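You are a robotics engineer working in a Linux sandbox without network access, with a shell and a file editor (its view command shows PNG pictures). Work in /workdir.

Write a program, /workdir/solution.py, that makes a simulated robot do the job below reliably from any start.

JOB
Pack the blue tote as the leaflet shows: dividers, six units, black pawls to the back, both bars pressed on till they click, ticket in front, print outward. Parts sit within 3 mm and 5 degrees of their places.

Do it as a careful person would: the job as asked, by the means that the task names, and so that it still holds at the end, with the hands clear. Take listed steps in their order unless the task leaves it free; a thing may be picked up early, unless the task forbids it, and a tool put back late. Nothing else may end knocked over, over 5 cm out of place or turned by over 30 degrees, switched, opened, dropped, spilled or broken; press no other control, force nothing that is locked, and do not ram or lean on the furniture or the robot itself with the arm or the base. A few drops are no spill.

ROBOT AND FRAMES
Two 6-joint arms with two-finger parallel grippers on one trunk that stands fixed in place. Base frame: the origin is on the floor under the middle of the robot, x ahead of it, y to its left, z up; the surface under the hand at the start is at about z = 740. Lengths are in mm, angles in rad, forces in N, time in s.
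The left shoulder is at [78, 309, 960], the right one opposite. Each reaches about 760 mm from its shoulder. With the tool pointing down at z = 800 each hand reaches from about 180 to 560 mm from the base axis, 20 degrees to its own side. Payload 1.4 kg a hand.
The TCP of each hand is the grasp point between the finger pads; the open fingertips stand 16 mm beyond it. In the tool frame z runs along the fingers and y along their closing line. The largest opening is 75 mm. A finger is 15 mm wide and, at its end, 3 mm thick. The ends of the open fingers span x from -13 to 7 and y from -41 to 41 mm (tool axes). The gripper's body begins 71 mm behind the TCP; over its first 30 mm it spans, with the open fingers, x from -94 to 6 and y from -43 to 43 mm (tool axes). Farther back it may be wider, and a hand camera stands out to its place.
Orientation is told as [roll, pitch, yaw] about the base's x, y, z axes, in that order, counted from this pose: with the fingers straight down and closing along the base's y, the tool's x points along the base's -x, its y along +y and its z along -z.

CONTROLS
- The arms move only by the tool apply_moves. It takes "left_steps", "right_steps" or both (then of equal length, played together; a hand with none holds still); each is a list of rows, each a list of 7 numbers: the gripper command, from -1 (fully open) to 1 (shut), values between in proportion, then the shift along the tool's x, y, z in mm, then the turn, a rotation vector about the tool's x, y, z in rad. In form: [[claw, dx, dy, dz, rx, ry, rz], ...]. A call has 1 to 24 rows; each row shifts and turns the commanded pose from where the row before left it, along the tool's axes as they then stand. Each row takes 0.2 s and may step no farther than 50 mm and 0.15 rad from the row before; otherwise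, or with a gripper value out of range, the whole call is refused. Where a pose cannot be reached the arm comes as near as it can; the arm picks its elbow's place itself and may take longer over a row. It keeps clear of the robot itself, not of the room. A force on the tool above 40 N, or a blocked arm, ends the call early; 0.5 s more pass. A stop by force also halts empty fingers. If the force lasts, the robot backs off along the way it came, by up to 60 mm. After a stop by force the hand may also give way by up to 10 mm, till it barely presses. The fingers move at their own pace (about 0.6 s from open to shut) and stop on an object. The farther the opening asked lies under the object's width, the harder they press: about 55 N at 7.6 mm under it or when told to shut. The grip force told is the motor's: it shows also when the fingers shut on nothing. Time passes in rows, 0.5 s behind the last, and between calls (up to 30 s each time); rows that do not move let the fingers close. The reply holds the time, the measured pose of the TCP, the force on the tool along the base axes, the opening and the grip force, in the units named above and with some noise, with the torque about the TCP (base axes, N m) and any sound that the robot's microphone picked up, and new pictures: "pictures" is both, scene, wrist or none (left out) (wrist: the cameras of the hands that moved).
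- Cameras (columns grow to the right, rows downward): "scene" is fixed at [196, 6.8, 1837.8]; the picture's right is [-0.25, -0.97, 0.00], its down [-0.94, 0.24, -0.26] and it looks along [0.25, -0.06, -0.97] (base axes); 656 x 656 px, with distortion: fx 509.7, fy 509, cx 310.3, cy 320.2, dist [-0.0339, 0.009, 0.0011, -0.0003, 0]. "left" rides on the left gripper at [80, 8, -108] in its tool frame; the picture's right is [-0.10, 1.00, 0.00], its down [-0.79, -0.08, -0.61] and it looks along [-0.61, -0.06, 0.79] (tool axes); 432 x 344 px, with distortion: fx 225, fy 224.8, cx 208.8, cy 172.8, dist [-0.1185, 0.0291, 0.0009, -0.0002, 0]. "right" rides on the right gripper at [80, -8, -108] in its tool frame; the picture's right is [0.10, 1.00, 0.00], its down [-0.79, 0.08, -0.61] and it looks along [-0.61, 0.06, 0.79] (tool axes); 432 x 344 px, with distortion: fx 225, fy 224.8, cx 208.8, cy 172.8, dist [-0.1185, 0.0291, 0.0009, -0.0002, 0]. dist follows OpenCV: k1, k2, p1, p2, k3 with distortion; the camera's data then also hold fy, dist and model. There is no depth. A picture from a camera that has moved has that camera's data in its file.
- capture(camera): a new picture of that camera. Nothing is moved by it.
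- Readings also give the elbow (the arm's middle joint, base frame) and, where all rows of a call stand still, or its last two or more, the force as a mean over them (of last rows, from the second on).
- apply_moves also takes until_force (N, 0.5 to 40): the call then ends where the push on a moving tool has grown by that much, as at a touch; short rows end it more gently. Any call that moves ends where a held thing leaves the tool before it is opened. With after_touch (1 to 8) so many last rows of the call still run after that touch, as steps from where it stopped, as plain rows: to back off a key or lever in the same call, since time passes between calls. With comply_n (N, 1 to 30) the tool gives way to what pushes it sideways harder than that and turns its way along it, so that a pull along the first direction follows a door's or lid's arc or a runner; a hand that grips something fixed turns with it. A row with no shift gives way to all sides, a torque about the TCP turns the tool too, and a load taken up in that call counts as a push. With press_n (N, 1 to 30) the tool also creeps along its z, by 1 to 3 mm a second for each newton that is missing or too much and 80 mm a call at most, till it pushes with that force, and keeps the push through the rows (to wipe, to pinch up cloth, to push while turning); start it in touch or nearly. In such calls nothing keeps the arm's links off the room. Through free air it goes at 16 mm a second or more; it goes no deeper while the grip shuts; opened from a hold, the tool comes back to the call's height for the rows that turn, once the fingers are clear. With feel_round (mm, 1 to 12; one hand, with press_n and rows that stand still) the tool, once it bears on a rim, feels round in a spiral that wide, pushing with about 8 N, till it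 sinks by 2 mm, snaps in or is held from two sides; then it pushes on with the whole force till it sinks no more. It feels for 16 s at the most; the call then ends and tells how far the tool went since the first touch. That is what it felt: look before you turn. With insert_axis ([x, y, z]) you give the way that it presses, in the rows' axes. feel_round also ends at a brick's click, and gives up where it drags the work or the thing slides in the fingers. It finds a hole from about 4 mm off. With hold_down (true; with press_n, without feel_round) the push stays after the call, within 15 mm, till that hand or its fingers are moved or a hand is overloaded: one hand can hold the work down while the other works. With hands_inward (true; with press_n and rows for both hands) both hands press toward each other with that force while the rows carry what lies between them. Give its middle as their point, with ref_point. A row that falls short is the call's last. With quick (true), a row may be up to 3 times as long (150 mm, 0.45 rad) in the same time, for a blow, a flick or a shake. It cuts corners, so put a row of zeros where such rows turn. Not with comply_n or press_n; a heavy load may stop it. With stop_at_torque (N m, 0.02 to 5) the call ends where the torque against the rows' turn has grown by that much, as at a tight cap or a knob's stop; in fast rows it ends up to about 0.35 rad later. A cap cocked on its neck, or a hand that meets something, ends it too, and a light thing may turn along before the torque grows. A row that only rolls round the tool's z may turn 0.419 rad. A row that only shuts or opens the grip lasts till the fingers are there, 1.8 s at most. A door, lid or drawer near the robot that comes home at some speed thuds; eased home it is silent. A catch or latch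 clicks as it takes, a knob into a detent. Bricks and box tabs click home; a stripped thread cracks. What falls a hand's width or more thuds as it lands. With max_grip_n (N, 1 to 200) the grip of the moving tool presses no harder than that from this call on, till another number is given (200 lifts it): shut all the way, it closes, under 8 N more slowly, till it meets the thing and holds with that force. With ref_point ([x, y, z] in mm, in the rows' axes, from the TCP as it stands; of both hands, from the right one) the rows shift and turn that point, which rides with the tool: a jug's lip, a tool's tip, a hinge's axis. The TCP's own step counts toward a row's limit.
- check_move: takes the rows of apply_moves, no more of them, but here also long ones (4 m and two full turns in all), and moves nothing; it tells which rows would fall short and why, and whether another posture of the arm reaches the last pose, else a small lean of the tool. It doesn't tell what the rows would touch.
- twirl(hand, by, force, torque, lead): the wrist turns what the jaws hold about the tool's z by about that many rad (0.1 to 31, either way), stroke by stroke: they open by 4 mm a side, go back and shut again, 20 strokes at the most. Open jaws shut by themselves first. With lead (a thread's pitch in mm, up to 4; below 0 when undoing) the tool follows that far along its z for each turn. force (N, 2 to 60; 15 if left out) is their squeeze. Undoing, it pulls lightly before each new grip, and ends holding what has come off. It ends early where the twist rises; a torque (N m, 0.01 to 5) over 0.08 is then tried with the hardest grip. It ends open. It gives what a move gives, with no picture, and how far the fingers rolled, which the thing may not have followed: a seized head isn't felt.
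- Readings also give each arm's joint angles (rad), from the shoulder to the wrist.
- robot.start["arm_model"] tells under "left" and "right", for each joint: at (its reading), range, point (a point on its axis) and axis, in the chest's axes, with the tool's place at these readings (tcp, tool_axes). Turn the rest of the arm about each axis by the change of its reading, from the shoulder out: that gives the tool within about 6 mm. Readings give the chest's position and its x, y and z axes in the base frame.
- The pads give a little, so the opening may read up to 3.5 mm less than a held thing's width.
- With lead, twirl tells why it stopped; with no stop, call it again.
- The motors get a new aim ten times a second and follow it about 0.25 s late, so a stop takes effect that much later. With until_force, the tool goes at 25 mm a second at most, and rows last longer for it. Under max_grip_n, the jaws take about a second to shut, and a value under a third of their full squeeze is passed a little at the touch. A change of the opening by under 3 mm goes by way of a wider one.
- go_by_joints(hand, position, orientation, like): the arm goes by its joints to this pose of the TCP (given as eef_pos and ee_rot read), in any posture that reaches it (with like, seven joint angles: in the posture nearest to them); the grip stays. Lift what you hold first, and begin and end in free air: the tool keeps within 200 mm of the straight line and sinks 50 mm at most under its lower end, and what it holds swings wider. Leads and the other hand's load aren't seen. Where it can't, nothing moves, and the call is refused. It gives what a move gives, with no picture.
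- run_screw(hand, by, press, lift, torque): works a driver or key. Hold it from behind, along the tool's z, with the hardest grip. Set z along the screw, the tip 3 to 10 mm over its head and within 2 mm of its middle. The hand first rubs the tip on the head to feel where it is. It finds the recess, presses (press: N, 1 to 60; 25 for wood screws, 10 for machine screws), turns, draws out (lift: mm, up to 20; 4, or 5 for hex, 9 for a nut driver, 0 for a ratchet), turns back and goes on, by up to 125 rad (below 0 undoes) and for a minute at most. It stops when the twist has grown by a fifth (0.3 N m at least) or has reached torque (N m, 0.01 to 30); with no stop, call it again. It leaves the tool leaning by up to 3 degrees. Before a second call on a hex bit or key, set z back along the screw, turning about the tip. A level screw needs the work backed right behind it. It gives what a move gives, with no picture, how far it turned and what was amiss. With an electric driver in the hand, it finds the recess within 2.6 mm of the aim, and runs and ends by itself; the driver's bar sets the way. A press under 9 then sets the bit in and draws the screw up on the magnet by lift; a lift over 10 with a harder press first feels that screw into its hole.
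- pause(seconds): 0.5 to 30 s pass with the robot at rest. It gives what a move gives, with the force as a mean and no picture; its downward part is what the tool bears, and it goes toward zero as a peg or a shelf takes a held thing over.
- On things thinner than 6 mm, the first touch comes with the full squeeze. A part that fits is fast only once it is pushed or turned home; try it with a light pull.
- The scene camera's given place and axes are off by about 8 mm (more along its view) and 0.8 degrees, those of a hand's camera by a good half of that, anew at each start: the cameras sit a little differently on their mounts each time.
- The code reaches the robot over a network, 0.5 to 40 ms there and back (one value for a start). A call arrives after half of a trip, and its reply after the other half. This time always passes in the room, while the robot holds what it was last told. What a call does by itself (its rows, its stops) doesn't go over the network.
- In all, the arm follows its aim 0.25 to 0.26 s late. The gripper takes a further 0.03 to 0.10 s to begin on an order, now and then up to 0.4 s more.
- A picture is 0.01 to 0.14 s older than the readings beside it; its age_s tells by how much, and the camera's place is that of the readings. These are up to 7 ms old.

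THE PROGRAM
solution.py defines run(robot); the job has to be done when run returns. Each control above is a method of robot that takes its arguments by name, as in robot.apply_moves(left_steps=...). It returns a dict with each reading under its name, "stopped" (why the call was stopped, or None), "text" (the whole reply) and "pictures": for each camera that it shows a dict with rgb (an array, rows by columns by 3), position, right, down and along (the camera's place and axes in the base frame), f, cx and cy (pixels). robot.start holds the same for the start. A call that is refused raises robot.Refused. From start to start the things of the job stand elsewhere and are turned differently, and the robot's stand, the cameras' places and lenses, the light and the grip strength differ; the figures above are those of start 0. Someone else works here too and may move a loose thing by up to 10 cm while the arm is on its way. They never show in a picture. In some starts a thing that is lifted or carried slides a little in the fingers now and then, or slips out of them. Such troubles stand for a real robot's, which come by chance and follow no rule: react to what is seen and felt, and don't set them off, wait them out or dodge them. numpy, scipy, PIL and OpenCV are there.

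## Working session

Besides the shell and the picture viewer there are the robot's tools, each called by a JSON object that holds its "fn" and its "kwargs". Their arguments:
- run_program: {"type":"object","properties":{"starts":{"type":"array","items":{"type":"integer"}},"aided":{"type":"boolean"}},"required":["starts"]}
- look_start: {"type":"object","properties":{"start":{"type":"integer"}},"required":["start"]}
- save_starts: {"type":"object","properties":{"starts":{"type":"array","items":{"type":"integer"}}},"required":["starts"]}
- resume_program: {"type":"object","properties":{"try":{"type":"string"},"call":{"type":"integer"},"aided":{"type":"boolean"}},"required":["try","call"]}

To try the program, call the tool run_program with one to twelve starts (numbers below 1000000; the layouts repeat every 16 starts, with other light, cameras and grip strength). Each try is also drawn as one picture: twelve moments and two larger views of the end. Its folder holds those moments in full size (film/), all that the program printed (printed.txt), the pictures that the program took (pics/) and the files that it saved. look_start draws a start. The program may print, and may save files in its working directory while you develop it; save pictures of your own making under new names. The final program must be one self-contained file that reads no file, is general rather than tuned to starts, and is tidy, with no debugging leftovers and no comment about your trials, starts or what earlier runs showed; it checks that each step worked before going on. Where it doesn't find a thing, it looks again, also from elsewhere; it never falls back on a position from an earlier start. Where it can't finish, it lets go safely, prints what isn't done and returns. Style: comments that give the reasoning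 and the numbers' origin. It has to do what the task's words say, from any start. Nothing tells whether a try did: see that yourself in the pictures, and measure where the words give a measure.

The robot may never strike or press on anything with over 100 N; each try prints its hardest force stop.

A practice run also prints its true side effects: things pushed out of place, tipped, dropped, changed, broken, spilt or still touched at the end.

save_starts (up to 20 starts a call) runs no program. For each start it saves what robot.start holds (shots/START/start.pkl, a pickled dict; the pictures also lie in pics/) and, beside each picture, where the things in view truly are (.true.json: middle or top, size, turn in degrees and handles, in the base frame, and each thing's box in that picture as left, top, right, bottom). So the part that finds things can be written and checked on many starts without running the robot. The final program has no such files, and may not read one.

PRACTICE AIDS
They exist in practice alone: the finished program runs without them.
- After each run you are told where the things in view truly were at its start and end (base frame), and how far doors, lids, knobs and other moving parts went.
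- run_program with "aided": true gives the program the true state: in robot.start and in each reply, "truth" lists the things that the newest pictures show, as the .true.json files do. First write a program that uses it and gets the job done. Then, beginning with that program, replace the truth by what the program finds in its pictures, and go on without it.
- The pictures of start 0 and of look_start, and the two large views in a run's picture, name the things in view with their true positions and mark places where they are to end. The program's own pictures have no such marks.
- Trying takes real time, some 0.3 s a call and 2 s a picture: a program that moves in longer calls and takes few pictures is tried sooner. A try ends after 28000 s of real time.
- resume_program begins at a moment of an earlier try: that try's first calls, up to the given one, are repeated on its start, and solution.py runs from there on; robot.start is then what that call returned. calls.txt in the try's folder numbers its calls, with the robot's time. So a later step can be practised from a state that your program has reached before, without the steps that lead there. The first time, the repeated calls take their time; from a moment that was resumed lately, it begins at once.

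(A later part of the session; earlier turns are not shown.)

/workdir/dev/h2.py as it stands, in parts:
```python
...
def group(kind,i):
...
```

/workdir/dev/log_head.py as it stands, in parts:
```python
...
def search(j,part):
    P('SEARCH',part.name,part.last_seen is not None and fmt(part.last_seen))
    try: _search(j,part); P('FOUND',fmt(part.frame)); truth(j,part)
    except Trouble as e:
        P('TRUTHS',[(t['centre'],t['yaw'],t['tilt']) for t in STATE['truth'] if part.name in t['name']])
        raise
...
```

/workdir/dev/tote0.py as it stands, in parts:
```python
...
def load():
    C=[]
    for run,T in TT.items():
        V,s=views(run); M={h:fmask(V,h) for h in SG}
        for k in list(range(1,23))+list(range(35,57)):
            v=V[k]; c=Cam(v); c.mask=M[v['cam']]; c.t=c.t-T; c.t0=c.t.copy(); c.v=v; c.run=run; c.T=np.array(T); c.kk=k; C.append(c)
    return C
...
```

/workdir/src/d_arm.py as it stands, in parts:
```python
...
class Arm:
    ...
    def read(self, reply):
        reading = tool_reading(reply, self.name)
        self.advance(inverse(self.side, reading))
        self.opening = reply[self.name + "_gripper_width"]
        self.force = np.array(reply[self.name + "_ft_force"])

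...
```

View /workdir/runs/037_start131/film.png

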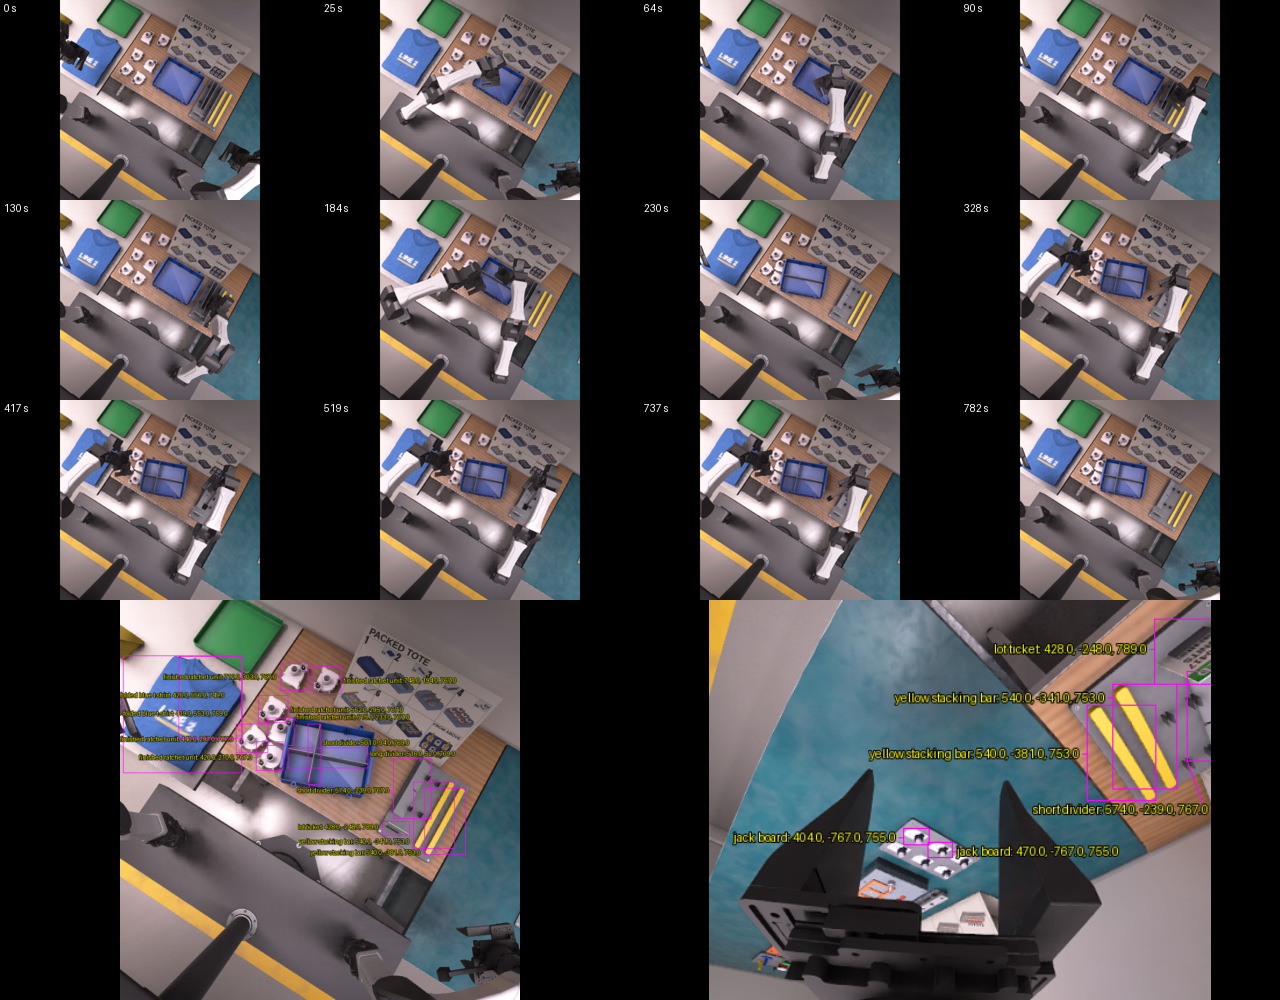

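```bash
cd /workdir; grep -n "" runs/037_start131/log.txt | sed -n '40,150p' | cut -d: -f2- | cut -c1-190
```

```text
[54 134s]   move right by [ 0.  0. 78.] err [-0.5 -0.2 -2.4] r[ 0.   0.2 -0. ] F [ 1.5  0.5 -0.5] 
[54 134s]   width 2.0
[61 148s] see#32 True tote:0.79 doubt 1.5 [-1.1  0.7 -1.1] r[ 0.1  0.  -0. ]
[61 148s] see#33 True tote:0.80 doubt 1.7 [ 0.5 -0.6 -0.5] r[-0.2  0.  -0.1]
[61 148s] see#34 True long:0.86 doubt 3.9 [0.3 1.2 0. ] r[-0.1  0.   0.3]
[61 148s] see#35 True long:1.00 doubt 3.5 [0.1 0.3 0.1] r[0.2 0.2 0.4]
[61 148s]   load True [ 1.1  0.9 85. ] r[ 0.2 -0.3 90.4] inhand [-1.2 -0.2  0.7 -0.5 -0.1 -0.4]
[62 150s]   move right by [  0.5   0.1 -15.6] err [-2.3 -1.1 -3.7] r[-0.4  0.7  0.1] F [-1.4 -0.2 -1.7] 
[64 150s] see#36 True tote:0.80 doubt 0.8 [-0.1  0.2  0.2] r[ 0.1 -0.1  0. ]
[64 150s] see#37 True tote:0.78 doubt 1.1 [-0.  -0.1  0.1] r[-0.1  0.  -0. ]
[64 150s] see#38 True long:0.73 doubt 1.3 [0.2 1.1 0.7] r[ 0.1 -0.   0. ]
[64 150s] see#39 True long:1.00 doubt 0.6 [-0.  0.  0.] r[ 0. -0.  0.]
[64 150s]   load True [-0.9  0.4 66.3] r[-0.2 -0.4 90. ] inhand [-2.5 -0.1  0.7 -0.5 -0.1 -0.4]
[70 159s]   aim True in 6: 2.6 -> [ 0.1 -0.1  0.1  0.2 -0.1 -0.1  0.2 -0.2  0. ]
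[71 161s]   land 1 err [-1.3 -0.6 -4.4 -1.2 -0.6 -3.1] F [-3.  -0.6 -1.5] 
[72 163s]   move right by [ 0.6  0.4 -0.1] err [-0.2  0.2 -0.5] r[-0.1  0.   0.1] F [ 1.7 -0.2 -0.5] 
[73 165s]   move right by [ 0.2 -0.2 -5. ] err [ 0.4  0.2 -0.3] r[ 0.1 -0.2  0. ] F [-2.9 -0.8 -0.9] 
[74 166s]   move right by [-0.4 -0.2 -5. ] err [-0.3 -0.1 -0.8] r[ 0.  -0.2  0. ] F [-2.9 -1.3 -1.4] 
[75 168s]   move right by [ 0.3  0.1 -5. ] err [0.7 0.7 3.2] r[ 0.1 -0.3  0. ] F [ 0.  -0.6 -0.7] 
[76 170s]   move right by [-0.7 -0.7  0. ] err [-0.5 -0.3 -0.9] r[-0.1  0.1  0. ] F [-0.9  0.4  0.2] 
[77 172s]   move right by [ 0.5  0.3 -5. ] err [0.3 0.2 1.8] r[ 0.  -0.2  0.1] F [-4.1 -1.5 -1.4] 
[78 174s]   move right by [-0.3 -0.2 -4.7] err [ 0.1  0.  -0.8] r[-0.1  0.1  0. ] F [3.4 1.9 0. ] 
[78 174s]   lowered True 30.0 [-0.  -0.  29.   0.1 -0.  29.4] F [3.4 1.9 0. ]
[79 176s]   move right by [ -0.1  -0.  -14. ] err [0.1 0.1 1.4] r[ 0.  -0.1 -0. ] F [-4.4 -1.3 -0.7] 
[80 178s]   move right by [ -0.1  -0.1 -14. ] err [ 0.1 -0.3 -0.3] r[-0.1  0.2 -0. ] F [ 3.5  1.4 -0.7] 
[81 179s]   move right by [-0.1  0.3 -7.3] err [0.4 0.3 4.4] r[ 0. -0.  0.] F [-1.   0.   2.5] 
[81 179s]   lowered True -5 [ 0.3  0.3 -0.6  0.5  0.3 -0.6] F [-1.   0.   2.5]
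[83 179s] see#40 True tote:0.78 doubt 0.8 [ 0.   0.4 -0. ] r[ 0. -0.  0.]
[83 179s] see#41 True tote:0.78 doubt 1.3 [-0.4 -0.4 -0.9] r[-0.2  0.1 -0. ]
[83 179s] see#42 True long:0.66 doubt 1.4 [ 0.  -0.3  0.7] r[-0.5  0.  -0. ]
[83 179s] see#43 True long:0.96 doubt 0.6 [-0.   0.1 -0.2] r[ 0.1 -0.   0. ]
[83 179s]   load True [0.7 0.1 4.9] r[-0.3 -0.1 90. ] inhand [-2.5 -0.1  0.2 -0.5  0.2 -0.5]
[85 184s]   move right by [ 0.  0. 55.] err [1.5 1.2 3.4] r[ 0.2 -0.5  0.1] F [-1.4 -0.7 -1.4] 
[88 185s] see#44 True tote:0.77 doubt 0.8 [-0.1  0.1  0.1] r[ 0.1 -0.  -0. ]
[88 185s] see#45 True tote:0.82 doubt 1.1 [-0.8  0.3  0.2] r[ 0.   0.1 -0. ]
[88 185s] see#46 True long:0.75 doubt 1.4 [0.3 0.  1.5] r[-0.3  0.4  0. ]
[88 185s] see#47 True long:0.91 doubt 2.2 [ 0. -0. -0.] r[-0.   0.1 -0.1]
[88 185s] INSERTED True
[88 185s] TRUTH long divider [552.0, -35.0, 769.0] 90.0 0 [744.0, 794.0] tote ([552.0, -35.0], -90.0) | est [0.3 0.  5.5] r[ 0.1  0.7 90. ]
[88 185s] PICK right short divider [ 576.7 -264.9] 0 tip [-20.    0.   30.7] lean 25
[92 193s] see#48 True short:0.94 tote:0.86 rack:0.91 doubt 3.3 [0.4 1.2 0.1] r[ 0.1 -0.1 -0.1]
[94 196s]   move right by [  0.6   0.8 -42.5] err [-0.4 -0.   0.3] r[ 0.1  0.2 -0. ] F [-0.4 -0.6 -0.4] 
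[95 196s] see#49 True short:0.93 tote:0.80 rack:0.89 doubt 1.6 [ 0.3 -0.4 -0.1] r[ 0.  -0.  -0.1]
[96 198s]   move right by [  1.9  -0.2 -30. ] err [-0.7  0.2  0.3] r[ 0.   0.2 -0. ] F [0.6 0.6 0.5] 
[96 198s]   aim True in 0: 0.9 -> [ 0.9 -0.2 -0.   0.  -0.1  0. ]
[97 200s]   land 0 err [-0.5  0.2  1.6] F [-1.   0.3 -0.5] 
[99 204s]   move right by [ 0.  0. 78.] err [-0.8  0.2 -2.3] r[-0.   0.4 -0. ] F [ 1.6 -1.1 -0.6] 
[99 204s]   width 1.9
[105 213s] see#50 False tote:0.06 doubt 1.2 [ 0. -0. -0.] r[-0.  0.  0.]
[105 213s] see#51 False tote:0.12 doubt 1.6 [0. 0. 0.] r[-0. -0. -0.]
[105 213s] see#52 False tote:0.13 doubt 4.6 [ 0. -0. -0.] r[-0.  0.  0.]
[105 213s] see#53 False tote:0.14 doubt 6.5 [0. 0. 0.] r[-0. -0. -0.]
[105 213s] see#54 False tote:0.06 doubt 1.2 [ 0. -0. -0.] r[-0.  0.  0.]
[105 213s] see#55 False tote:0.12 doubt 1.6 [0. 0. 0.] r[-0. -0. -0.]
[105 213s] TROUBLE the tote is not where it was
[110 230s] see#56 True tote:0.75 doubt 13.2 [-0.2  0.2 -0.2] r[0.  0.  2.1]
[118 250s] see#57 True tote:0.76 doubt 1.2 [-2.3 -0.  -1.3] r[0. 0. 0.]
[118 250s] see#58 True tote:0.79 doubt 1.7 [ 1.5 -0.1  0.8] r[ 0.1 -0.  -0.3]
[118 250s] see#59 True short:0.82 doubt 3.0 [-8.4 -3.1 -7.6] r[-4.2 11.4  0.1]
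[118 250s] see#60 True short:1.00 doubt 2.2 [ 0.1 -0.2 -0.1] r[ 0.2 -0.2  0.5]
[118 250s]   load True [-9.5 45.3 70. ] r[ 0.1 12.2  0.8] inhand [11.3 -0.1  3.2 -0.4 11.8 -0.4]
[119 254s]   move right by [-0.5  0.4 -5.6] err [-1. -2. -1.] r[-0.4  0.3  0.2] F [1.6 2.2 0.1] 
[121 254s] see#61 True tote:0.73 doubt 0.6 [-0.2  0.1  0.1] r[-0.  -0.1  0. ]
[121 254s] see#62 True tote:0.93 doubt 1.8 [0.1 0.4 0.4] r[ 0. -0. -0.]
[121 254s] see#63 True short:0.94 doubt 1.1 [-0.1 -0.1 -0.3] r[-0.2  0.5 -0. ]
[121 254s] see#64 True short:0.87 doubt 0.3 [ 0. -0.  0.] r[-0.1 -0.   0. ]
[121 254s]   load True [-0.3 44.  68.3] r[0.1 0.1 0.1] inhand [11.6 -0.2  3.4 -0.3 12.3 -0.4]
[128 264s]   aim False in 7: 2.5 -> [-0.5  1.4  0.1 -0.3  0.6 -0.1  0.3 -0.1  0.2]
[130 268s]   land 1 err [-0.9 -2.1 -6.9 -1.1 -1.5 -3.8] F [0.5 1.5 0. ] 
[131 270s]   move right by [ 1.5  2.3 14.4] err [0.2 0.7 1.9] r[ 0.3 -0.2  0.2] F [ 0.4 -0.3 -0.6] 
[133 270s] see#65 True tote:0.76 doubt 0.6 [ 0.   0.2 -0. ] r[-0. -0.  0.]
[133 270s] see#66 True tote:0.96 doubt 1.2 [ 0.  -0.1  0.1] r[-0. -0. -0.]
[133 270s] see#67 True short:0.94 doubt 1.1 [-0.3 -0.1 -0.1] r[-0.1  0.3 -0. ]
[133 270s] see#68 True short:0.90 doubt 0.3 [ 0. -0.  0.] r[-0. -0.  0.]
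[133 270s]   load True [ 2.1 47.  71.9] r[ 0.7 -0.9  0.2] inhand [11.9 -0.2  3.3 -0.3 12.7 -0.5]
[137 276s]   aim True in 4: 1.0 -> [-0.1  0.3  0.  -0.1  0.2 -0.   0.1  0.   0. ]
[138 278s]   land 1 err [ 0.3 -0.2  1.7  0.2 -0.1  1.5] F [-1.5 -1.1  0.1] 
[139 280s]   move right by [-0.1 -0.1 -5. ] err [-1.3 -1.8 -0.6] r[-0.3  0.2 -0. ] F [ 0.2 -0.9  0.1] 
[140 281s]   move right by [ 1.3  1.8 -0.1] err [ 0.4  0.4 -0.7] r[ 0. -0. -0.] F [2.1 1.5 0.2] 
[141 283s]   move right by [-0.4 -0.4 -5. ] err [-1.4 -2.  -1.9] r[-0.3  0.2  0. ] F [-1.9 -1.8 -1. ] 
[142 285s]   move right by [ 1.4  2.  -0.2] err [ 0.1 -0.1  0.3] r[ 0. -0. -0.] F [-0.3  0.5  0.2] 
[143 286s]   move right by [-0.1  0.1 -5. ] err [0.  0.2 1.5] r[ 0.1 -0.1 -0. ] F [0.8 0.3 0.4] 
[144 288s]   move right by [-0.  -0.2 -4.9] err [ 0.1 -0.5 -0.2] r[-0.2  0.1 -0. ] F [ 0.3  0.9 -0.1] 
[145 290s]   move right by [-0.1  0.5 -5.8] err [-0.4 -0.1  1.7] r[-0.2  0.1 -0. ] F [-0.3  0.2 -0.6] 
[145 290s]   lowered True 30.0 [-0.5 -0.2 31.3 -0.5 -0.1 31.9] F [-0.3  0.2 -0.6]
[146 292s]   move right by [  0.4   0.1 -14.1] err [-0.2  0.5  1. ] r[ 0.1 -0.1  0. ] F [-2.3 -3.5 -0.3] 
[147 294s]   move right by [  0.2  -0.5 -13.9] err [-0.1 -0.   1.1] r[-0.1  0.1  0.1] F [-0.8 -1.1 -0.2] 
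[148 296s]   move right by [  0.1   0.  -10.7] err [0.6 1.  5.2] r[ 0.  -0.1  0. ] F [0.9 0.  2.1] 
[148 296s]   lowered True -5 [1.  0.8 0.4 1.  0.8 0.1] F [0.9 0.  2.1]
[150 296s] see#69 True tote:0.79 doubt 0.6 [ 0.   0.4 -0. ] r[-0. -0. -0.]
[150 296s] see#70 True tote:0.69 doubt 2.7 [-0.2  0.2  0. ] r[ 0.2  0.  -0. ]
[150 296s] see#71 True short:0.87 doubt 1.6 [ 0.  -0.   0.6] r[-0. -0. -0.]
[150 296s] see#72 True short:0.88 doubt 0.3 [ 0.  0. -0.] r[ 0. -0. -0.]
[150 296s]   load True [ 0.7 45.3  5.5] r[-0.1 -0.3  0. ] inhand [11.5 -0.2  2.7 -0.3 12.7 -0.5]
[152 300s]   move right by [ 0.  0. 55.] err [ 0.9  0.6 -0.3] r[ 0.2 -0.2 -0. ] F [0.4 0.6 0.2] 
[155 302s] see#73 True tote:0.77 doubt 0.6 [0.  0.1 0.1] r[-0. -0.  0.]
[155 302s] see#74 True tote:0.92 doubt 2.1 [0.1 0.1 0.2] r[ 0. -0.  0.]
[155 302s] see#75 True short:0.88 doubt 1.3 [ 0.  -0.1  0.7] r[ 0.3 -0.1 -0. ]
[155 302s] see#76 True short:0.75 doubt 2.5 [-0.   0.1  0.1] r[-0.1 -0.  -0.1]
[155 302s] INSERTED True
[155 302s] TRUTH short divider [501.0, 94.0, 769.0] 20.0 0 [744.0, 794.0] tote ([516.0, 52.0], -70.0) | est [-0.  44.5  4.9] r[ 0.1 -0.2 -0.1]
[155 302s] PICK right short divider [ 575.5 -240. ] 3 tip [-20.    0.   30.2] lean 20
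[159 309s] see#77 False short:0.12 tote:0.80 rack:0.84 doubt 3.5 [0. 0. 0.] r[ 0. -0.  0.]
[159 309s] see#78 False short:0.10 doubt 5.2 [0. 0. 0.] r[ 0. -0.  0.]
[159 309s] TROUBLE the short divider is not where it was
[159 309s] SEARCH short divider [ 575.5 -240.   751.5] r[0.3 0.  2.8]
[162 315s] see#79 True tote:0.79 rack:0.88 doubt 2.9
[165 321s] see#80 True tote:0.73 rack:0.62 doubt 2.2
[169 331s] see#81 True tote:0.93 rack:0.93 doubt 3.9
[169 331s] choose short divider False 
[172 339s] see#82 True rack:0.88 tote:0.84 bar:0.83 bar:0.87 ticket:0.56 doubt 2.6 [-0.8  0.6 -0.3] r[ 0.   0.1 -0.1]
```

```bash
cd /workdir; cat > /tmp/g.py <<'E'
import pickle,sys,numpy as np
np.set_printoptions(precision=1,suppress=True,linewidth=170)
L=pickle.load(open(sys.argv[1]+'/log.pkl','rb')); L=[l for l in L if l[0]!='note']
for i in range(int(sys.argv[2]),int(sys.argv[3])):
    n,k,r=L[i]
    print(i,n,{a:(len(b) if isinstance(b,list) else b) for a,b in k.items()},r['clock'],'L',np.array(r['left_eef_pos']),'R',np.array(r['right_eef_pos']),np.array(r['right_ft_force']),np.array(r['left_ft_force']),[x for x in r['text'].split('\n') if 'sound' in x or 'heard' in x or 'micro' in x])
    for t in r.get('truth') or []:
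        if any(s in t['name'] for s in sys.argv[4:]): print('     ',t['name'],t['centre'],t['yaw'],t['tilt'],t['foot_top_z'])
E
python /tmp/g.py runs/037_start131 95 107 tote short; ls runs/037_start131/ runs/037_start131/film
```

```text
runs/037_start131/:
calls.txt
film
film.png
log.pkl
log.txt
ov
pics
printed.txt
solution.py

runs/037_start131/film:
00_0s.png
01_25s.png
02_64s.png
03_90s.png
04_130s.png
05_184s.png
06_230s.png
07_328s.png
08_417s.png
09_519s.png
10_737s.png
11_782s.pngTraceback (most recent call last):
  File "/tmp/g.py", line 6, in <module>
    print(i,n,{a:(len(b) if isinstance(b,list) else b) for a,b in k.items()},r['clock'],'L',np.array(r['left_eef_pos']),'R',np.array(r['right_eef_pos']),np.array(r['right_ft_force']),np.array(r['left_ft_force']),[x for x in r['text'].split('\n') if 'sound' in x or 'heard' in x or 'micro' in x])
                                                                             ~^^^^^^^^^
KeyError: 'clock'
```

```bash
cd /workdir; sed -i "s/r\['clock'\]/r.get('clock')/; s/np.array(r\['left_eef_pos'\])/np.array(r.get('left_eef_pos',0))/; s/np.array(r\['right_eef_pos'\])/np.array(r.get('right_eef_pos',0))/; s/r\['right_ft_force'\]/r.get('right_ft_force',0)/; s/r\['left_ft_force'\]/r.get('left_ft_force',0)/" /tmp/g.py; python /tmp/g.py runs/037_start131 95 107 tote short; sed -n '95,107p' runs/037_start131/calls.txt | cut -c1-150; ls runs/037_start131/pics | sed -n '20,40p' | tr '\n' ' '
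```

```text
95 capture {'camera': 'right'} None L 0 R 0 0 0 []
      short divider [574.0, -240.0, 777.0] 2.0 0 [752.0, 802.0]
      short divider [575.0, -265.0, 777.0] 0.0 0 [752.0, 802.0]
      blue tote [552.0, -35.0, 772.0] -90.0 0 [740.0, 804.0]
96 apply_moves {'right_steps': 8} 198.4 L [412.1  78.7 966.1] R [ 551. -261.  809.] [0.6 0.6 0.5] [ 0.3  0.4 -0.7] []
      short divider [574.0, -240.0, 777.0] 2.0 0 [752.0, 802.0]
      short divider [575.0, -265.0, 777.0] 0.0 0 [752.0, 802.0]
      blue tote [552.0, -35.0, 772.0] -90.0 0 [740.0, 804.0]
97 apply_moves {'right_steps': 5} 199.9 L [412.1  78.7 966.1] R [ 549.8 -261.2  805.8] [-1.   0.3 -0.5] [-0.3 -0.3 -1. ] []
      short divider [574.0, -240.0, 777.0] 2.0 0 [752.0, 802.0]
      short divider [575.0, -265.0, 777.0] 0.0 0 [752.0, 802.0]
      blue tote [552.0, -35.0, 772.0] -90.0 0 [740.0, 804.0]
98 apply_moves {'right_steps': 1} 200.9 L [412.1  78.7 966.2] R [ 550.  -261.4  806. ] [ 0.6 -0.1  0.1] [-0.3  0.1 -0.7] []
      short divider [574.0, -240.0, 777.0] 2.0 0 [752.0, 802.0]
      short divider [575.0, -265.0, 777.0] 0.0 0 [752.0, 802.0]
      blue tote [552.0, -35.0, 772.0] -90.0 0 [740.0, 804.0]
99 apply_moves {'right_steps': 11} 203.7 L [412.2  78.7 966.2] R [ 549.8 -261.8  881.9] [ 1.6 -1.1 -0.6] [-0.5 -1.2  0. ] []
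      short divider [574.0, -240.0, 777.0] 2.0 0 [752.0, 802.0]
      short divider [571.0, -265.0, 843.0] 1.0 13 [796.0, 891.0]
      blue tote [552.0, -35.0, 772.0] -90.0 0 [740.0, 804.0]
100 apply_moves {'left_steps': 18} 208.0 L [496.9 185.5 964.2] R [ 549.6 -261.6  881.8] [ 2.   0.1 -0.3] [-3.6 -0.3 -1.3] []
      short divider [574.0, -240.0, 777.0] 2.0 0 [752.0, 802.0]
      short divider [571.0, -265.0, 843.0] 1.0 13 [795.0, 891.0]
      blue tote [552.0, -35.0, 772.0] -90.0 0 [740.0, 804.0]
101 go_by_joints {'hand': 'left', 'position': 3, 'orientation': 3, 'like': 7} 208.8 L [496.8 185.2 964.3] R [ 549.6 -261.6  881.8] [ 2.1 -0.2 -0.6] [-0.8  0.1 -1. ] []
      short divider [574.0, -240.0, 777.0] 2.0 0 [752.0, 802.0]
      short divider [571.0, -265.0, 843.0] 1.0 13 [795.0, 891.0]
      blue tote [552.0, -35.0, 772.0] -90.0 0 [740.0, 804.0]
102 apply_moves {'right_steps': 15} 212.6 L [496.8 185.5 964.4] R [533.1  16.  888.7] [-2.2 -2.5 -0.4] [ 0.1 -0.4  0. ] []
      short divider [574.0, -239.0, 767.0] 0.0 56 [752.0, 783.0]
      short divider [560.0, 1.0, 846.0] -1.0 11 [803.0, 890.0]
      blue tote [516.0, 52.0, 772.0] -70.0 0 [740.0, 804.0]
103 go_by_joints {'hand': 'right', 'position': 3, 'orientation': 3, 'like': 7} 213.3 L [496.8 185.5 964.4] R [534.1  15.5 889.2] [3.4 3.6 3. ] [-0.6 -0.1 -0.6] []
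      short divider [574.0, -239.0, 767.0] 0.0 56 [752.0, 783.0]
      short divider [560.0, 1.0, 846.0] -1.0 11 [803.0, 890.0]
      blue tote [516.0, 52.0, 772.0] -70.0 0 [740.0, 804.0]
104 capture {'camera': 'left'} None L 0 R 0 0 0 []
      short divider [574.0, -239.0, 767.0] 0.0 56 [752.0, 783.0]
      short divider [560.0, 1.0, 846.0] -1.0 11 [803.0, 890.0]
      blue tote [516.0, 52.0, 772.0] -70.0 0 [740.0, 804.0]
105 capture {'camera': 'right'} None L 0 R 0 0 0 []
      short divider [574.0, -239.0, 767.0] 0.0 56 [752.0, 783.0]
      short divider [560.0, 1.0, 846.0] -1.0 11 [803.0, 890.0]
      blue tote [516.0, 52.0, 772.0] -70.0 0 [740.0, 804.0]
106 apply_moves {'left_steps': 24} 220.9 L [237.6 508.6 997.2] R [533.9  15.2 889.2] [2.9 2.7 1.7] [2.4 2.6 1.7] []
      short divider [574.0, -239.0, 767.0] 0.0 56 [752.0, 783.0]
      short divider [560.0, 1.0, 846.0] -1.0 11 [803.0, 890.0]
      blue tote [516.0, 52.0, 772.0] -70.0 0 [740.0, 804.0]
95 196.0 s capture
96 198.4 s apply_moves
97 199.9 s apply_moves
98 200.9 s apply_moves
99 203.7 s apply_moves
100 208.0 s apply_moves
101 208.8 s go_by_joints
102 212.6 s apply_moves
103 213.3 s go_by_joints
104 213.4 s capture
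105 213.4 s capture
106 220.9 s apply_moves
107 222.4 s apply_moves
029_right.png 033_right.json 033_right.png 038_right.json 038_right.png 042_right.json 042_right.png 046_right.json 046_right.png 051_right.json 051_right.png 055_right.json 055_right.png 060_right.json 060_right.png 064_right.json 064_right.png 078_left.json 078_left.png 079_right.json 079_right.png 
```

```bash
cd /workdir; cat src/e_bench.py src/e_parts.py
```

```text
# ----------------------------------------------------------------------------
# The bench: what stands where, looking at it, and moving clear of it
# ----------------------------------------------------------------------------

TUCKED = np.array([0.0, 0.0, 1.75, 1.25, np.pi / 2, 0.0])  # hand high, near the shoulder
PARK_SWING = -0.9  # rad outward: the arm then hides nothing from the scene camera


def detours(joints):
    """Corners that get the hand out of the way, the mildest first: none, lifted by the shoulder,
    drawn in. Lifting keeps a load over the table, and its far end does not dip."""
    lifted = [joints - lift * np.eye(6)[1] for lift in (0.07, 0.15)]
    drawn = [np.r_[joints[0], (joints + share * (TUCKED - joints))[1:4], joints[4:]] for share in (0.15, 0.35, 0.65, 1)]
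    return [[]] + [[corner] for corner in lifted + drawn]


class Bench(Rig):
    def __init__(self, robot):
        super().__init__(robot)
        self.left, self.right = self.arms["left"], self.arms["right"]
        self.scene_error = self.belief.add([5, 5, 10, 0.011, 0.011, 0.011])
        self.things = []
        self.shares, self.fit = {}, None  # of the last look: the edges found of each thing

    def add(self, kind, *arguments):
        self.things.append(kind(self.belief, *arguments))
        return self.things[-1]

    def located(self, but=()):
        return [thing for thing in self.things if thing.nominal is not None and thing not in but]

    def other(self, arm):
        return self.right if arm is self.left else self.left

    def picture(self, arm=None):
        """A new view from this arm's camera, or from the scene camera."""
        name = arm.name if arm else "scene"
        picture = self.robot.capture(camera=name)["pictures"][name]
        if arm:
            return arm.view(picture)
        return View(picture, lambda: self.belief.frame(np.eye(4), None, camera_pose(picture), self.scene_error))

    def bodies(self, but=(), hands=None):
        parts = [part for arm in self.arms.values() for part in arm.parts if part not in but and not hands]
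        return [(thing.shape, thing.frame) for thing in self.located(but) + parts] + (hands or [])

    def freeze(self, view, anchor):
        """Tie a view to a thing that it shows, so that it still serves after the arms have moved."""
        offset, view.hands = inv(anchor.frame) @ view.locate()[0], self.bodies(self.things)
        view.locate = lambda: (anchor.frame @ offset, anchor.locate()[1])
        return view

    def see(self, views, needed, helpers=(), accept=0.55):
        """Fit things to some views; true if all that are needed were found. The helpers pin
        the camera down, and are left out where they do not fit."""
        things, self.shares = [*needed, *helpers], {}
        while things:
            self.fit = observe(self.belief, views, things, lambda view: self.bodies(things, view.hands), accept)
            shares = self.fit.shares
            self.shares.update(shares)
            poor = [thing for thing, share in shares.items() if share < accept]
            if not poor:
                return bool(shares) and all(thing in shares for thing in needed)
            if all(thing in needed for thing in poor):
                break
            things = [thing for thing in things if thing in needed or thing not in poor]
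        return False

    def gap(self, points, but=(), far=40.0):
        """The least distance of these points from the table and the things, up to far."""
        least = min(far, points[:, 2].min() - TABLE_Z)
        for thing in self.located(but):
            if not isinstance(thing.carrier, Arm):
                local = place(inv(thing.frame), points)
                local = local[((local > thing.shape.low - least) & (local < thing.shape.high + least)).all(1)]
                if len(local):
                    least = min(least, thing.shape.distance(local).min())
        return least

    def arm_gap(self, arm, joints, other_joints=None):
        """The distance between the two arms, less 12 mm: their commands lead them by so much,
        and the robot's own guard goes by the commands."""
        other = self.other(arm)
        mine, radii = arm.balls(joints)
        theirs, other_radii = other.balls(other.joints if other_joints is None else other_joints)
        return (np.linalg.norm(mine[:, None] - theirs, axis=-1) - radii[:, None] - other_radii).min() - 12

    def clearance(self, arm, joints):
        """The least distance of the arm, and of what it holds, from everything else."""
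        tool = arm.locate(joints)[0]
        points = place(tool, arm.outline(max(arm.opening, arm.asked_opening)))
        if arm.held:
            load = place(tool @ inv(arm.tool) @ arm.held.frame, arm.held.shape.outline)
            centres, radii = self.other(arm).balls(self.other(arm).joints)
            if (np.linalg.norm(load[::10, None] - centres, axis=-1) < radii + 10).any():
                return 0.0
            points = np.r_[points, load]
        links = arm.balls(joints)[0][6:14]
        return min(self.gap(points), self.gap(links, far=80.0) - 40, self.arm_gap(arm, joints))

    def route(self, arm, goal):
        """Corners in joint space of a clear way to goal, with the least detour at either end."""
        start = arm.joints
        needed = min(18.0, self.clearance(arm, start) - 2, self.clearance(arm, goal) - 2)
        pairs = itertools.product(enumerate(detours(start)), enumerate(detours(goal)))
        for (_, first), (_, last) in sorted(pairs, key=lambda pair: pair[0][0] + pair[1][0]):
            corners = [start, *first, *last, goal]
            if all(self.clearance(arm, joints) >= needed for joints in joint_path(corners, 0.07)):
                return corners
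        return None

    def go(self, arm, goal):
        """Travel to these joint angles; the other arm makes room if it must."""
        corners = self.route(arm, goal) if self.arm_gap(arm, goal) > 15 else None
        if not corners and self.park(self.other(arm)):
            corners = self.route(arm, goal)
        if not corners:
            raise Trouble(f"the {arm.name} arm has no clear way")
        if arm.adrift:
            arm.rehome()
        if abs(goal - arm.joints).max() > 0.02:
            arm.follow(joint_path(corners, 0.1))
            arm.rehome()

    def travel(self, arm, tool):
        self.go(arm, arm.joints_for(tool))

    def park(self, arm):
        """True if the arm had to move."""
        goal = np.r_[PARK_SWING, TUCKED[1:]]
        corners = abs(arm.joints - goal).max() > 0.1 and self.route(arm, goal)
        if corners:
            arm.follow(joint_path(corners, 0.1))
        return bool(corners)

    def vantage(self, arm, target, yaw, distance, lean=0.0):
        """A clear tool pose, near this yaw and lean, that shows target just short of the
        fingertips (24 degrees off the tool's z; the tips are at 31)."""
        aim = arm.mount[:3, 3] + distance * np.array([-np.sin(24 * DEG), 0, np.cos(24 * DEG)])
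        changes = itertools.product(np.arange(-90, 91, 15) * DEG, np.arange(-20, 61, 10) * DEG)
        for turn, more in sorted(changes, key=lambda change: np.hypot(change[0], 1.5 * change[1])):
            axes = hand_axes(yaw + turn, lean + more)
            tool = pose(target - axes @ aim, axes)
            if arm.margin(tool) > 0.02 and self.gap(place(tool, arm.outline(OPEN))) > 22:
                return tool
        return None

    def view_from(self, arm, target, yaw, distance, lean=0.0):
        tool = self.vantage(arm, target, yaw, distance, lean)
        if tool is None:
            return None
        self.travel(arm, tool)
        return self.picture(arm)


# ----------------------------------------------------------------------------
# The parts, and the ways to grip them
# ----------------------------------------------------------------------------

LEANS = np.arange(-30, 61, 5) * DEG
TIP = np.array([0.0, 0.0, 16.5])  # the middle of the fingertips' ends, 13 mm wide


def grip_at(x, y, lowest, yaw, lean):
    """A tool pose with the fingertips' ends at x, y, their lower corner at this height."""
    axes = hand_axes(yaw, lean)
    return pose((x, y, lowest + 6.5 * abs(np.sin(lean))) - axes @ TIP, axes)


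class Part(Thing):
    """grips are tool poses in the part's frame, each with its cost. The fingers come down with
    opening, and close on width."""

    just_found = False  # by a search, which sees more than the look before a grip
    last_seen = taken_from = None
    round = False  # gripped on a tube, which can roll between the pads; flat sides cannot

    def __init__(self, belief, name, shape, width, opening, rows):
        super().__init__(belief, name, shape)
        self.width, self.opening = width, opening
        self.grips, self.costs = (np.array(column) for column in zip(*rows))
        self.grip = self.grips[0]  # the one last used

    def distrust_grip(self):
        """Make the last grip dearer, and those within some 20 mm and 20 degrees of it."""
        unlike = np.linalg.norm((self.grips - self.grip) * (2, 2, 2, 0.05), axis=(1, 2))
        self.costs += 3 * np.exp(-unlike**2)

    def lose(self):
        """Its pose is unknown from now on; last_seen is where to start looking."""
        self.last_seen = self.frame
        if isinstance(self.carrier, Arm):
            self.carrier.held = None
        self.carrier = self.nominal = None

    def keys(self, arm):
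        """The points that have to hit their places, in the frame of the tool that holds it."""
        return place(inv(arm.tool) @ self.frame, self.tips)

    def take(self, arm):
        """From now on it rides in this hand, squared up and centred by the fingers."""
        self.taken_from = self.frame
        held = inv(arm.tool) @ self.frame
        if self.round:
            turn = np.cross(held[:3, 2], held[:3, 2] * (1, 0, 1))
        else:
            turn = np.cross(held[:3, 1], (0, np.sign(held[1, 1]), 0))
        held = pose(TIP, rot(turn)) @ pose(-TIP) @ held
        held[1, 3] = 0.0
        self.put(arm.tool @ held, [0.7, 0.25, 0.7, 0.006, 0.008, 0.006], arm)
        arm.held = self


class Strip(Part):
    """A divider, bar or ticket: pinched across, with the fingertips at one of these depths
    below its top. A shallow grip lets the hand lean farther, and so reach farther."""

    def __init__(self, belief, name, shape, depths):
        end, half, top = shape.high
        self.tips = np.array([(s * min(end, SOCKET_X), 0, shape.low[2]) for s in (1, -1)])
        rows = []
        for x, yaw, lean, depth in itertools.product(np.arange(-110, 111, 10.0), (0, np.pi), LEANS, depths):
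            middle = x - depth * np.tan(lean) * np.cos(yaw) / 2  # of what the pads cover
            if abs(middle) < end - 18:
                cost = (middle / 55) ** 2 + (lean / 0.6) ** 2 + 1.5 * (1 - depth / depths[0])
                rows.append((grip_at(x, 0, top - depth, yaw, lean), cost))
        super().__init__(belief, name, shape, 2 * half, 2 * half + 12, rows)


class Unit(Part):
    """Gripped by its tube from any side; low on it, unless the pawl's cup is in the way."""

    round = True

    def __init__(self, belief):
        self.tips = np.c_[ring(0, 0, 25, 3), np.zeros(3)]
        rows = []
        for lowest, yaw, lean in itertools.product((33.0, 39.5), np.arange(0, 360, 10) * DEG, LEANS):
            beyond = 9 * np.sin(lean) - 2  # so that the tube's axis crosses the pads
            rows.append((grip_at(beyond * np.cos(yaw), beyond * np.sin(yaw), lowest, yaw, lean),
                         (lowest - 33) / 13 + (lean / 0.6) ** 2))
        super().__init__(belief, "unit", unit_shape(), 2 * TUBE_RADIUS, 2 * TUBE_RADIUS + 16, rows)


PINCH_OPENING = 30.0


def edge_pinches():
    """Tool poses in a unit's frame, with their costs, that take its body's edge between an upper
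    and a lower finger: 11 mm deep, away from the cup and the three legs. The fingers' backs slope
    by 18 degrees, so they point 21 degrees down to keep off the table."""
    places = [(-34, 0, 0), (-14, 21, -90), (-14, -21, 90)]
    places += [(21 * np.cos(angle * DEG), 21 * np.sin(angle * DEG), angle + 180) for angle in (25, 50, 75, -80)]
    for (x, y, inward), askew, roll in itertools.product(places, (0, 15, -15, 30, -30), (90, -90)):
        axes = hand_axes((inward + askew) * DEG, 69 * DEG) @ rot((0, 0, roll * DEG))
        yield pose((x, y, 20.5) - axes @ TIP, axes), (askew / 25) ** 2
```

```bash
cd /workdir; sed -n 1,140p src/b_shapes.py
```

```text
# ----------------------------------------------------------------------------
# Shapes: convex solids for what hides what, and edges to find in pictures
# ----------------------------------------------------------------------------

# Typical colours (RGB) in the cameras' pictures; only their hue and rough brightness count.
COLOURS = {"blue": (50, 90, 190), "grey": (120, 120, 124), "plate": (100, 100, 103),
           "white": (215, 205, 215), "yellow": (235, 200, 70), "black": (45, 45, 45),
           "green": (70, 130, 70), "wood": (180, 130, 100), "other": (150, 145, 145)}
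MATERIAL = {name: k for k, name in enumerate(COLOURS)}
RGB = np.array(list(COLOURS.values()), float)


class Shape:
    """A rigid shape in its own frame."""

    def __init__(self):
        self.solids, self.materials, self.corners = [], [], []
        self.points, self.tangents = np.zeros((0, 3)), np.zeros((0, 3))
        self.weights, self.edge_ids = np.zeros(0), np.zeros(0, int)

    def hull(self, corners, material):
        corners = np.array(corners, float)
        planes = np.unique(ConvexHull(corners).equations.round(4) + 0.0, axis=0)
        self.solids.append(planes[np.argsort(-planes[:, 2])])  # the top face comes first
        self.materials.append(MATERIAL[material])
        self.corners.append(corners)
        self.planes = np.concatenate(self.solids).astype(np.float32)
        self.firsts = np.cumsum([0] + [len(solid) for solid in self.solids[:-1]])
        self.low = np.concatenate(self.corners).min(0)
        self.high = np.concatenate(self.corners).max(0)

    def box(self, xs, ys, zs, material):
        self.hull(list(itertools.product(xs, ys, zs)), material)

    def prism(self, outline, zs, material):
        self.hull([(x, y, z) for x, y in outline for z in zs], material)

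    def cylinder(self, x, y, radius, zs, material):
        self.prism(ring(x, y, radius, 12), zs, material)

    def add_edge(self, points, tangents, weight):
        """Samples on one edge err together, so a long edge counts as about three samples."""
        share = weight * min(1.0, 3 / len(points))
        self.edge_ids = np.r_[self.edge_ids, np.full(len(points), self.edge_ids.max(initial=-1) + 1)]
        self.points = np.r_[self.points, points]
        self.tangents = np.r_[self.tangents, unit_vectors(tangents)]
        self.weights = np.r_[self.weights, np.full(len(points), share)]

    def line(self, start, end, weight=1.0, spacing=6.0):
        span = np.subtract(end, start, dtype=float)
        count = max(1, round(np.linalg.norm(span) / spacing))
        along = (np.arange(count)[:, None] + 0.5) / count
        self.add_edge(start + along * span, np.tile(span, (count, 1)), weight)

    def curve(self, points, weight=1.0):
        points = np.array(points, float)
        self.add_edge((points[1:] + points[:-1]) / 2, np.diff(points, axis=0), weight)

    def circle(self, x, y, z, radius, weight=1.0, count=16):
        points = np.c_[ring(x, y, radius, count), np.full(count, z)]
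        self.add_edge(points, np.roll(points, -1, 0) - np.roll(points, 1, 0), 2 * weight)

    def trace(self, origin, rays):
        """Where each ray first enters the shape (in ray lengths), the material there,
        and whether that is a top face."""
        depth = np.full(len(rays), np.inf)
        material, top = np.zeros(len(rays), int), np.zeros(len(rays), bool)
        slabs = (np.array([self.low, self.high]) - origin)[:, None] / (rays + 1e-9)
        near = np.nonzero(np.maximum(slabs.min(0).max(1), 0) < slabs.max(0).min(1))[0]
        if len(near):
            slope = rays[near].astype(np.float32) @ self.planes[:, :3].T
            slope[slope == 0] = 1e-9
            reach = -(self.planes[:, :3] @ origin.astype(np.float32) + self.planes[:, 3]) / slope
            enter = np.maximum.reduceat(np.where(slope < 0, reach, -np.inf), self.firsts, 1)
            leave = np.minimum.reduceat(np.where(slope > 0, reach, np.inf), self.firsts, 1)
            enter[(enter >= leave) | (enter < 0)] = np.inf
            first, rows = enter.argmin(1), np.arange(len(near))
            depth[near] = enter[rows, first]
            material[near] = np.array(self.materials)[first]
            top[near] = reach[rows, self.firsts[first]] == enter[rows, first]
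        return depth, material, top

    def outline(self):
        """Points on the solids' edges, some 6 mm apart."""
        points = []
        for corners in self.corners:
            pairs = {pair for face in ConvexHull(corners).simplices
                     for pair in itertools.combinations(sorted(face), 2)}
            for a, b in corners[list(pairs)]:
                points.append(np.linspace(a, b, int(np.linalg.norm(b - a) / 6) + 2))
        points = np.concatenate(points)
        return points[np.unique(np.round(points / 3), axis=0, return_index=True)[1]]

    def distance(self, points):
        """A lower bound of each point's distance from the shape (below 0: inside)."""
        heights = points @ self.planes[:, :3].T + self.planes[:, 3]
        return np.maximum.reduceat(heights, self.firsts, 1).min(1)


def ring(x, y, radius, count):
    angles = np.arange(count) * 2 * np.pi / count
    return np.c_[x + radius * np.cos(angles), y + radius * np.sin(angles)]


def finger_shape(sign, carriage):
    """A finger in the tool's frame, at opening 0: a blade that thickens toward its root.

    The corners were triangulated from the hand cameras' pictures at several openings.
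    The finger on the camera's side has its carriage in front.
    """
    shape, mirror = Shape(), np.array([1, sign, 1])
    tip, bend = (6, 2.9, 16.5), (6.3, 7.5, -10.9)
    knee, top = ((5.5, 24, -48.5), (3.1, 25.7, -68)) if carriage else ((6.4, 24.9, -53.1), (6.4, 25, -61.2))
    heel, flank, root = (-7, -0.3, 14), (-29.4, 1, -10.9), (-75, 3.6, -62)
    shape.hull(mirror * [tip, (6, 0, 16.5), heel, (-7, 2.4, 14), bend, (6.3, 0, -10.9), flank,
                         (-29.4, 6.5, -10.9)], "black")
    shape.hull(mirror * [bend, (6.3, 0, -10.9), flank, knee, top, (top[0], 2, top[2]), root,
                         (-75, *top[1:]), (-75, 2, top[2])], "black")
    for start, end in ((tip, bend), (bend, knee), (knee, top), (heel, root), (top, (-30, *top[1:]))):
        trim = 0.1 * np.subtract(end, start)
        shape.line(mirror * (start + trim), mirror * (end - trim), spacing=3)
    if carriage:
        shape.box((1, 5), (-35 * sign, 20 * sign), (-70, -61.6), "black")
        shape.line((5, -35 * sign, -70), (5, -35 * sign, -66), spacing=2)
    return shape


def palm_shape(side):
    """The gripper's body (sizes from the task), the wrist, and the camera on its stalk."""
    shape = Shape()
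    shape.box((-94, 1), (-43, 43), (-101, -70.5), "black")
    shape.line((1, -32 * side, -70.5), (1, -5 * side, -70.5), spacing=3)
    shape.cylinder(-44, 0, 33, (-200, -101), "black")
    shape.box((-20, 80), (8 * side - 9, 8 * side + 9), (-132, -116), "black")
    shape.hull(place(pose((80, 8 * side, -108), rot((0, -0.657, 0))),
                     list(itertools.product((-14, 14), (-14, 14), (-26, -1)))), "black")
    return shape
```

```bash
cd /workdir; cat > /tmp/h.py <<'E'
import re,glob,sys,numpy as np
np.set_printoptions(precision=1,suppress=True,linewidth=170)
n=0; runs=0
for f in sorted(glob.glob('runs/02[3-9]_*/log.txt')+glob.glob('runs/03*/log.txt')):
    L=open(f).read().split('\n'); last=np.zeros(6); name=None; ev=[]
    if any('INJECT' in l for l in L): continue
    runs+=1; picks=0
    for l in L:
        m=re.search(r'\[(\d+) \d+s\] PICK (\w+) (.*?) \[',l)
        if m: name=m.group(3); last=np.zeros(6); k=0; n+=1; picks+=1
        m=re.search(r'\[(\d+) \d+s\]\s+load (\w+) .*inhand \[(.*?)\]',l)
        if m:
            v=np.array(m.group(3).split(),float); k+=1
            if np.abs(v-last).max()>4: ev.append(f'{m.group(1)} {name} look{k} {(v-last)[[0,2,4,5]]}')
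            last=v
        if 'left the tool' in l and 'TROUBLE' in l or 'between the fingers' in l: ev.append(f'{l[:10]} {name} LOST')
    if ev: print(f.split('/')[1],picks,'; '.join(ev))
print(runs,n)
E
python /tmp/h.py
```

```text
026_start20 13 504 ticket look1 [ 0.5  4.4 -0.4 -0.1]
026_start9 18 [574 1021s unit LOST
029_start43 15 101 short divider look1 [ 6.5 -0.7  6.4 -0.1]
029_start44 12 137 short divider look1 [ 4.2  2.6  3.8 -0.2]
029_start45 12 110 short divider look1 [8.8 5.7 9.3 0.2]
029_start48 16 261 unit look1 [4.5 2.3 4.5 1.4]
029_start50 13 197 short divider look1 [-0.9  4.9 -3.9  0. ]
032_start61 12 111 short divider look1 [5.9 3.8 4.8 0. ]
033_start74 1 [56 143s]  long divider LOST
035_start89 3 60 long divider look1 [ 4.1 -0.3  2.2 -0. ]
037_start121 20 139 short divider look1 [ 4.9  1.2  4.6 -0.1]
037_start122 1 [54 130s]  long divider LOST
037_start125 13 70 long divider look1 [0.9 5.3 1.5 0. ]; 164 short divider look3 [11.5  5.2 11.1  0.1]
037_start127 19 104 short divider look1 [ 3.8 -0.   5.   0. ]
037_start129 13 499 ticket look1 [ 4.2  4.7  1.7 -0.1]
037_start131 3 118 short divider look1 [11.3  3.2 11.8 -0.4]
71 794
```

```bash
cd /workdir; python /tmp/g.py runs/037_start122 52 57 long; grep -h "PICK.*long" runs/029*/log.txt runs/03*/log.txt | sed 's/.*PICK//' | awk '{print}' | sed -E 's/ long divider \[ *([0-9]+)\.[0-9]* +(-?[0-9]+)\.[0-9]*\]/ \1 \2/' | awk '{printf "%s %d %d %s %s %s %s %s %s\n",$1,int($2/50+.5)*50,-int(-$3/50+.5)*50,$5,$6,$7,$8,$9,$10,$11}' | sort | uniq -c; grep -h "PICK" runs/029*/log.txt runs/03*/log.txt | grep -v unit | sed -E 's/.*PICK \w+ (.*) \[.*tip \[(.*)\] lean (.*)/\1 \2 \3/' | awk '{print $1, int($(NF-1)/4)*4, $NF}' | sort | uniq -c
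```

```text
52 apply_moves {'right_steps': 5} 126.7 L [223.8 505.5 997. ] R [ 468.4 -202.5  798.6] [-0.5  0.8 -1.1] [ 0.3  0.3 -0.7] []
      long divider [540.0, -203.0, 777.0] 0.0 0 [752.0, 802.0]
53 apply_moves {'right_steps': 1} 127.9 L [223.8 505.5 997. ] R [ 468.5 -202.5  798.7] [-0.2 -0.2  0.4] [0.5 0.4 0.4] []
      long divider [540.0, -203.0, 777.0] 0.0 0 [752.0, 802.0]
54 apply_moves {'right_steps': 11} 130.1 L [223.8 505.5 997. ] R [ 470.7 -202.7  878.5] [-0.9  0.7  1.3] [ 0.3 -0.1 -0.1] []
      long divider [540.0, -203.0, 777.0] 0.0 0 [752.0, 802.0]
55 apply_moves {'right_steps': 1} 131.0 L [223.8 505.5 997. ] R [ 470.8 -202.9  878.4] [0.5 0.5 0.4] [0.2 0.  0.5] []
      long divider [540.0, -203.0, 777.0] 0.0 0 [752.0, 802.0]
56 apply_moves {'right_steps': 1} 132.2 L [223.8 505.5 997. ] R [ 470.8 -203.   878.4] [0.1 0.2 0.2] [-0.6  0.5 -0.3] []
      long divider [540.0, -203.0, 777.0] 0.0 0 [752.0, 802.0]
      1 left 500 0 tip [ 0. 0. 29.7] lean
      1 right 0 0 435.8 -206. ] 0 tip [
      1 right 0 0 438.8 -255. ] -1 tip [
      1 right 0 0 488.2 -303. ] 0 tip [-10.
      1 right 0 0 542.1 -298. ] 0 tip [-10.
      1 right 0 0 542.1 -300. ] 0 tip [-10.
      4 right 400 -150 tip [-10. 0. 30.2] lean 20
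      1 right 450 -200 tip [ 0. 0. 30.7] lean
      5 right 450 -250 tip [ 0. 0. 29.1] lean
      4 right 450 -250 tip [ 0. 0. 29.7] lean
      4 right 450 -300 tip [ 0. 0. 29.7] lean
      7 right 500 -200 tip [-10. 0. 31.2] lean 30
      2 right 500 -250 tip [-10. 0. 30.7] lean 25
      2 right 500 -300 tip [-10. 0. 30.2] lean 20
      8 right 550 -200 tip [-60. 0. 38.6] lean 45
      1 right 550 -250 tip [-10. 0. 32.6] lean 45
      1 right 550 -250 tip [-10. 0. 38.6] lean 45
      4 right 550 -250 tip [-20. 0. 32.2] lean 40
      2 right 550 -250 tip [-30. 0. 32.2] lean 40
      4 right 550 -300 tip [ 0. 0. 31.7] lean
      1 right 550 -300 tip [-10. 0. 31.2] lean 30
      4 right 550 -300 tip [-10. 0. 31.7] lean 35
      4 right 550 -350 tip [ 0. 0. 31.2] lean
      1 right 550 -350 tip [-10. 0. 30.7] lean 25
      4 right 550 -350 tip [-10. 0. 31.7] lean 35
      8 bar 0 10
     19 bar 4 15
     12 bar 4 20
      8 bar 4 25
     15 bar 4 30
      6 bar 4 35
      9 bar 4 40
      3 bar 4 45
     13 bar 4 50
      5 bar 4 55
      6 long 28 10
      9 long 28 15
      7 long 28 20
      5 long 28 25
     12 long 28 30
     14 long 28 35
      6 long 32 40
      1 long 32 45
      9 long 36 45
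      5 short 28 10
     12 short 28 15
     58 short 28 20
     17 short 28 25
     17 short 28 30
     11 short 28 35
      3 short 32 40
      6 short 32 45
     20 ticket 52 10
     12 ticket 52 15
     11 ticket 52 5
      1 ticket 56 20
      5 ticket 56 25
```

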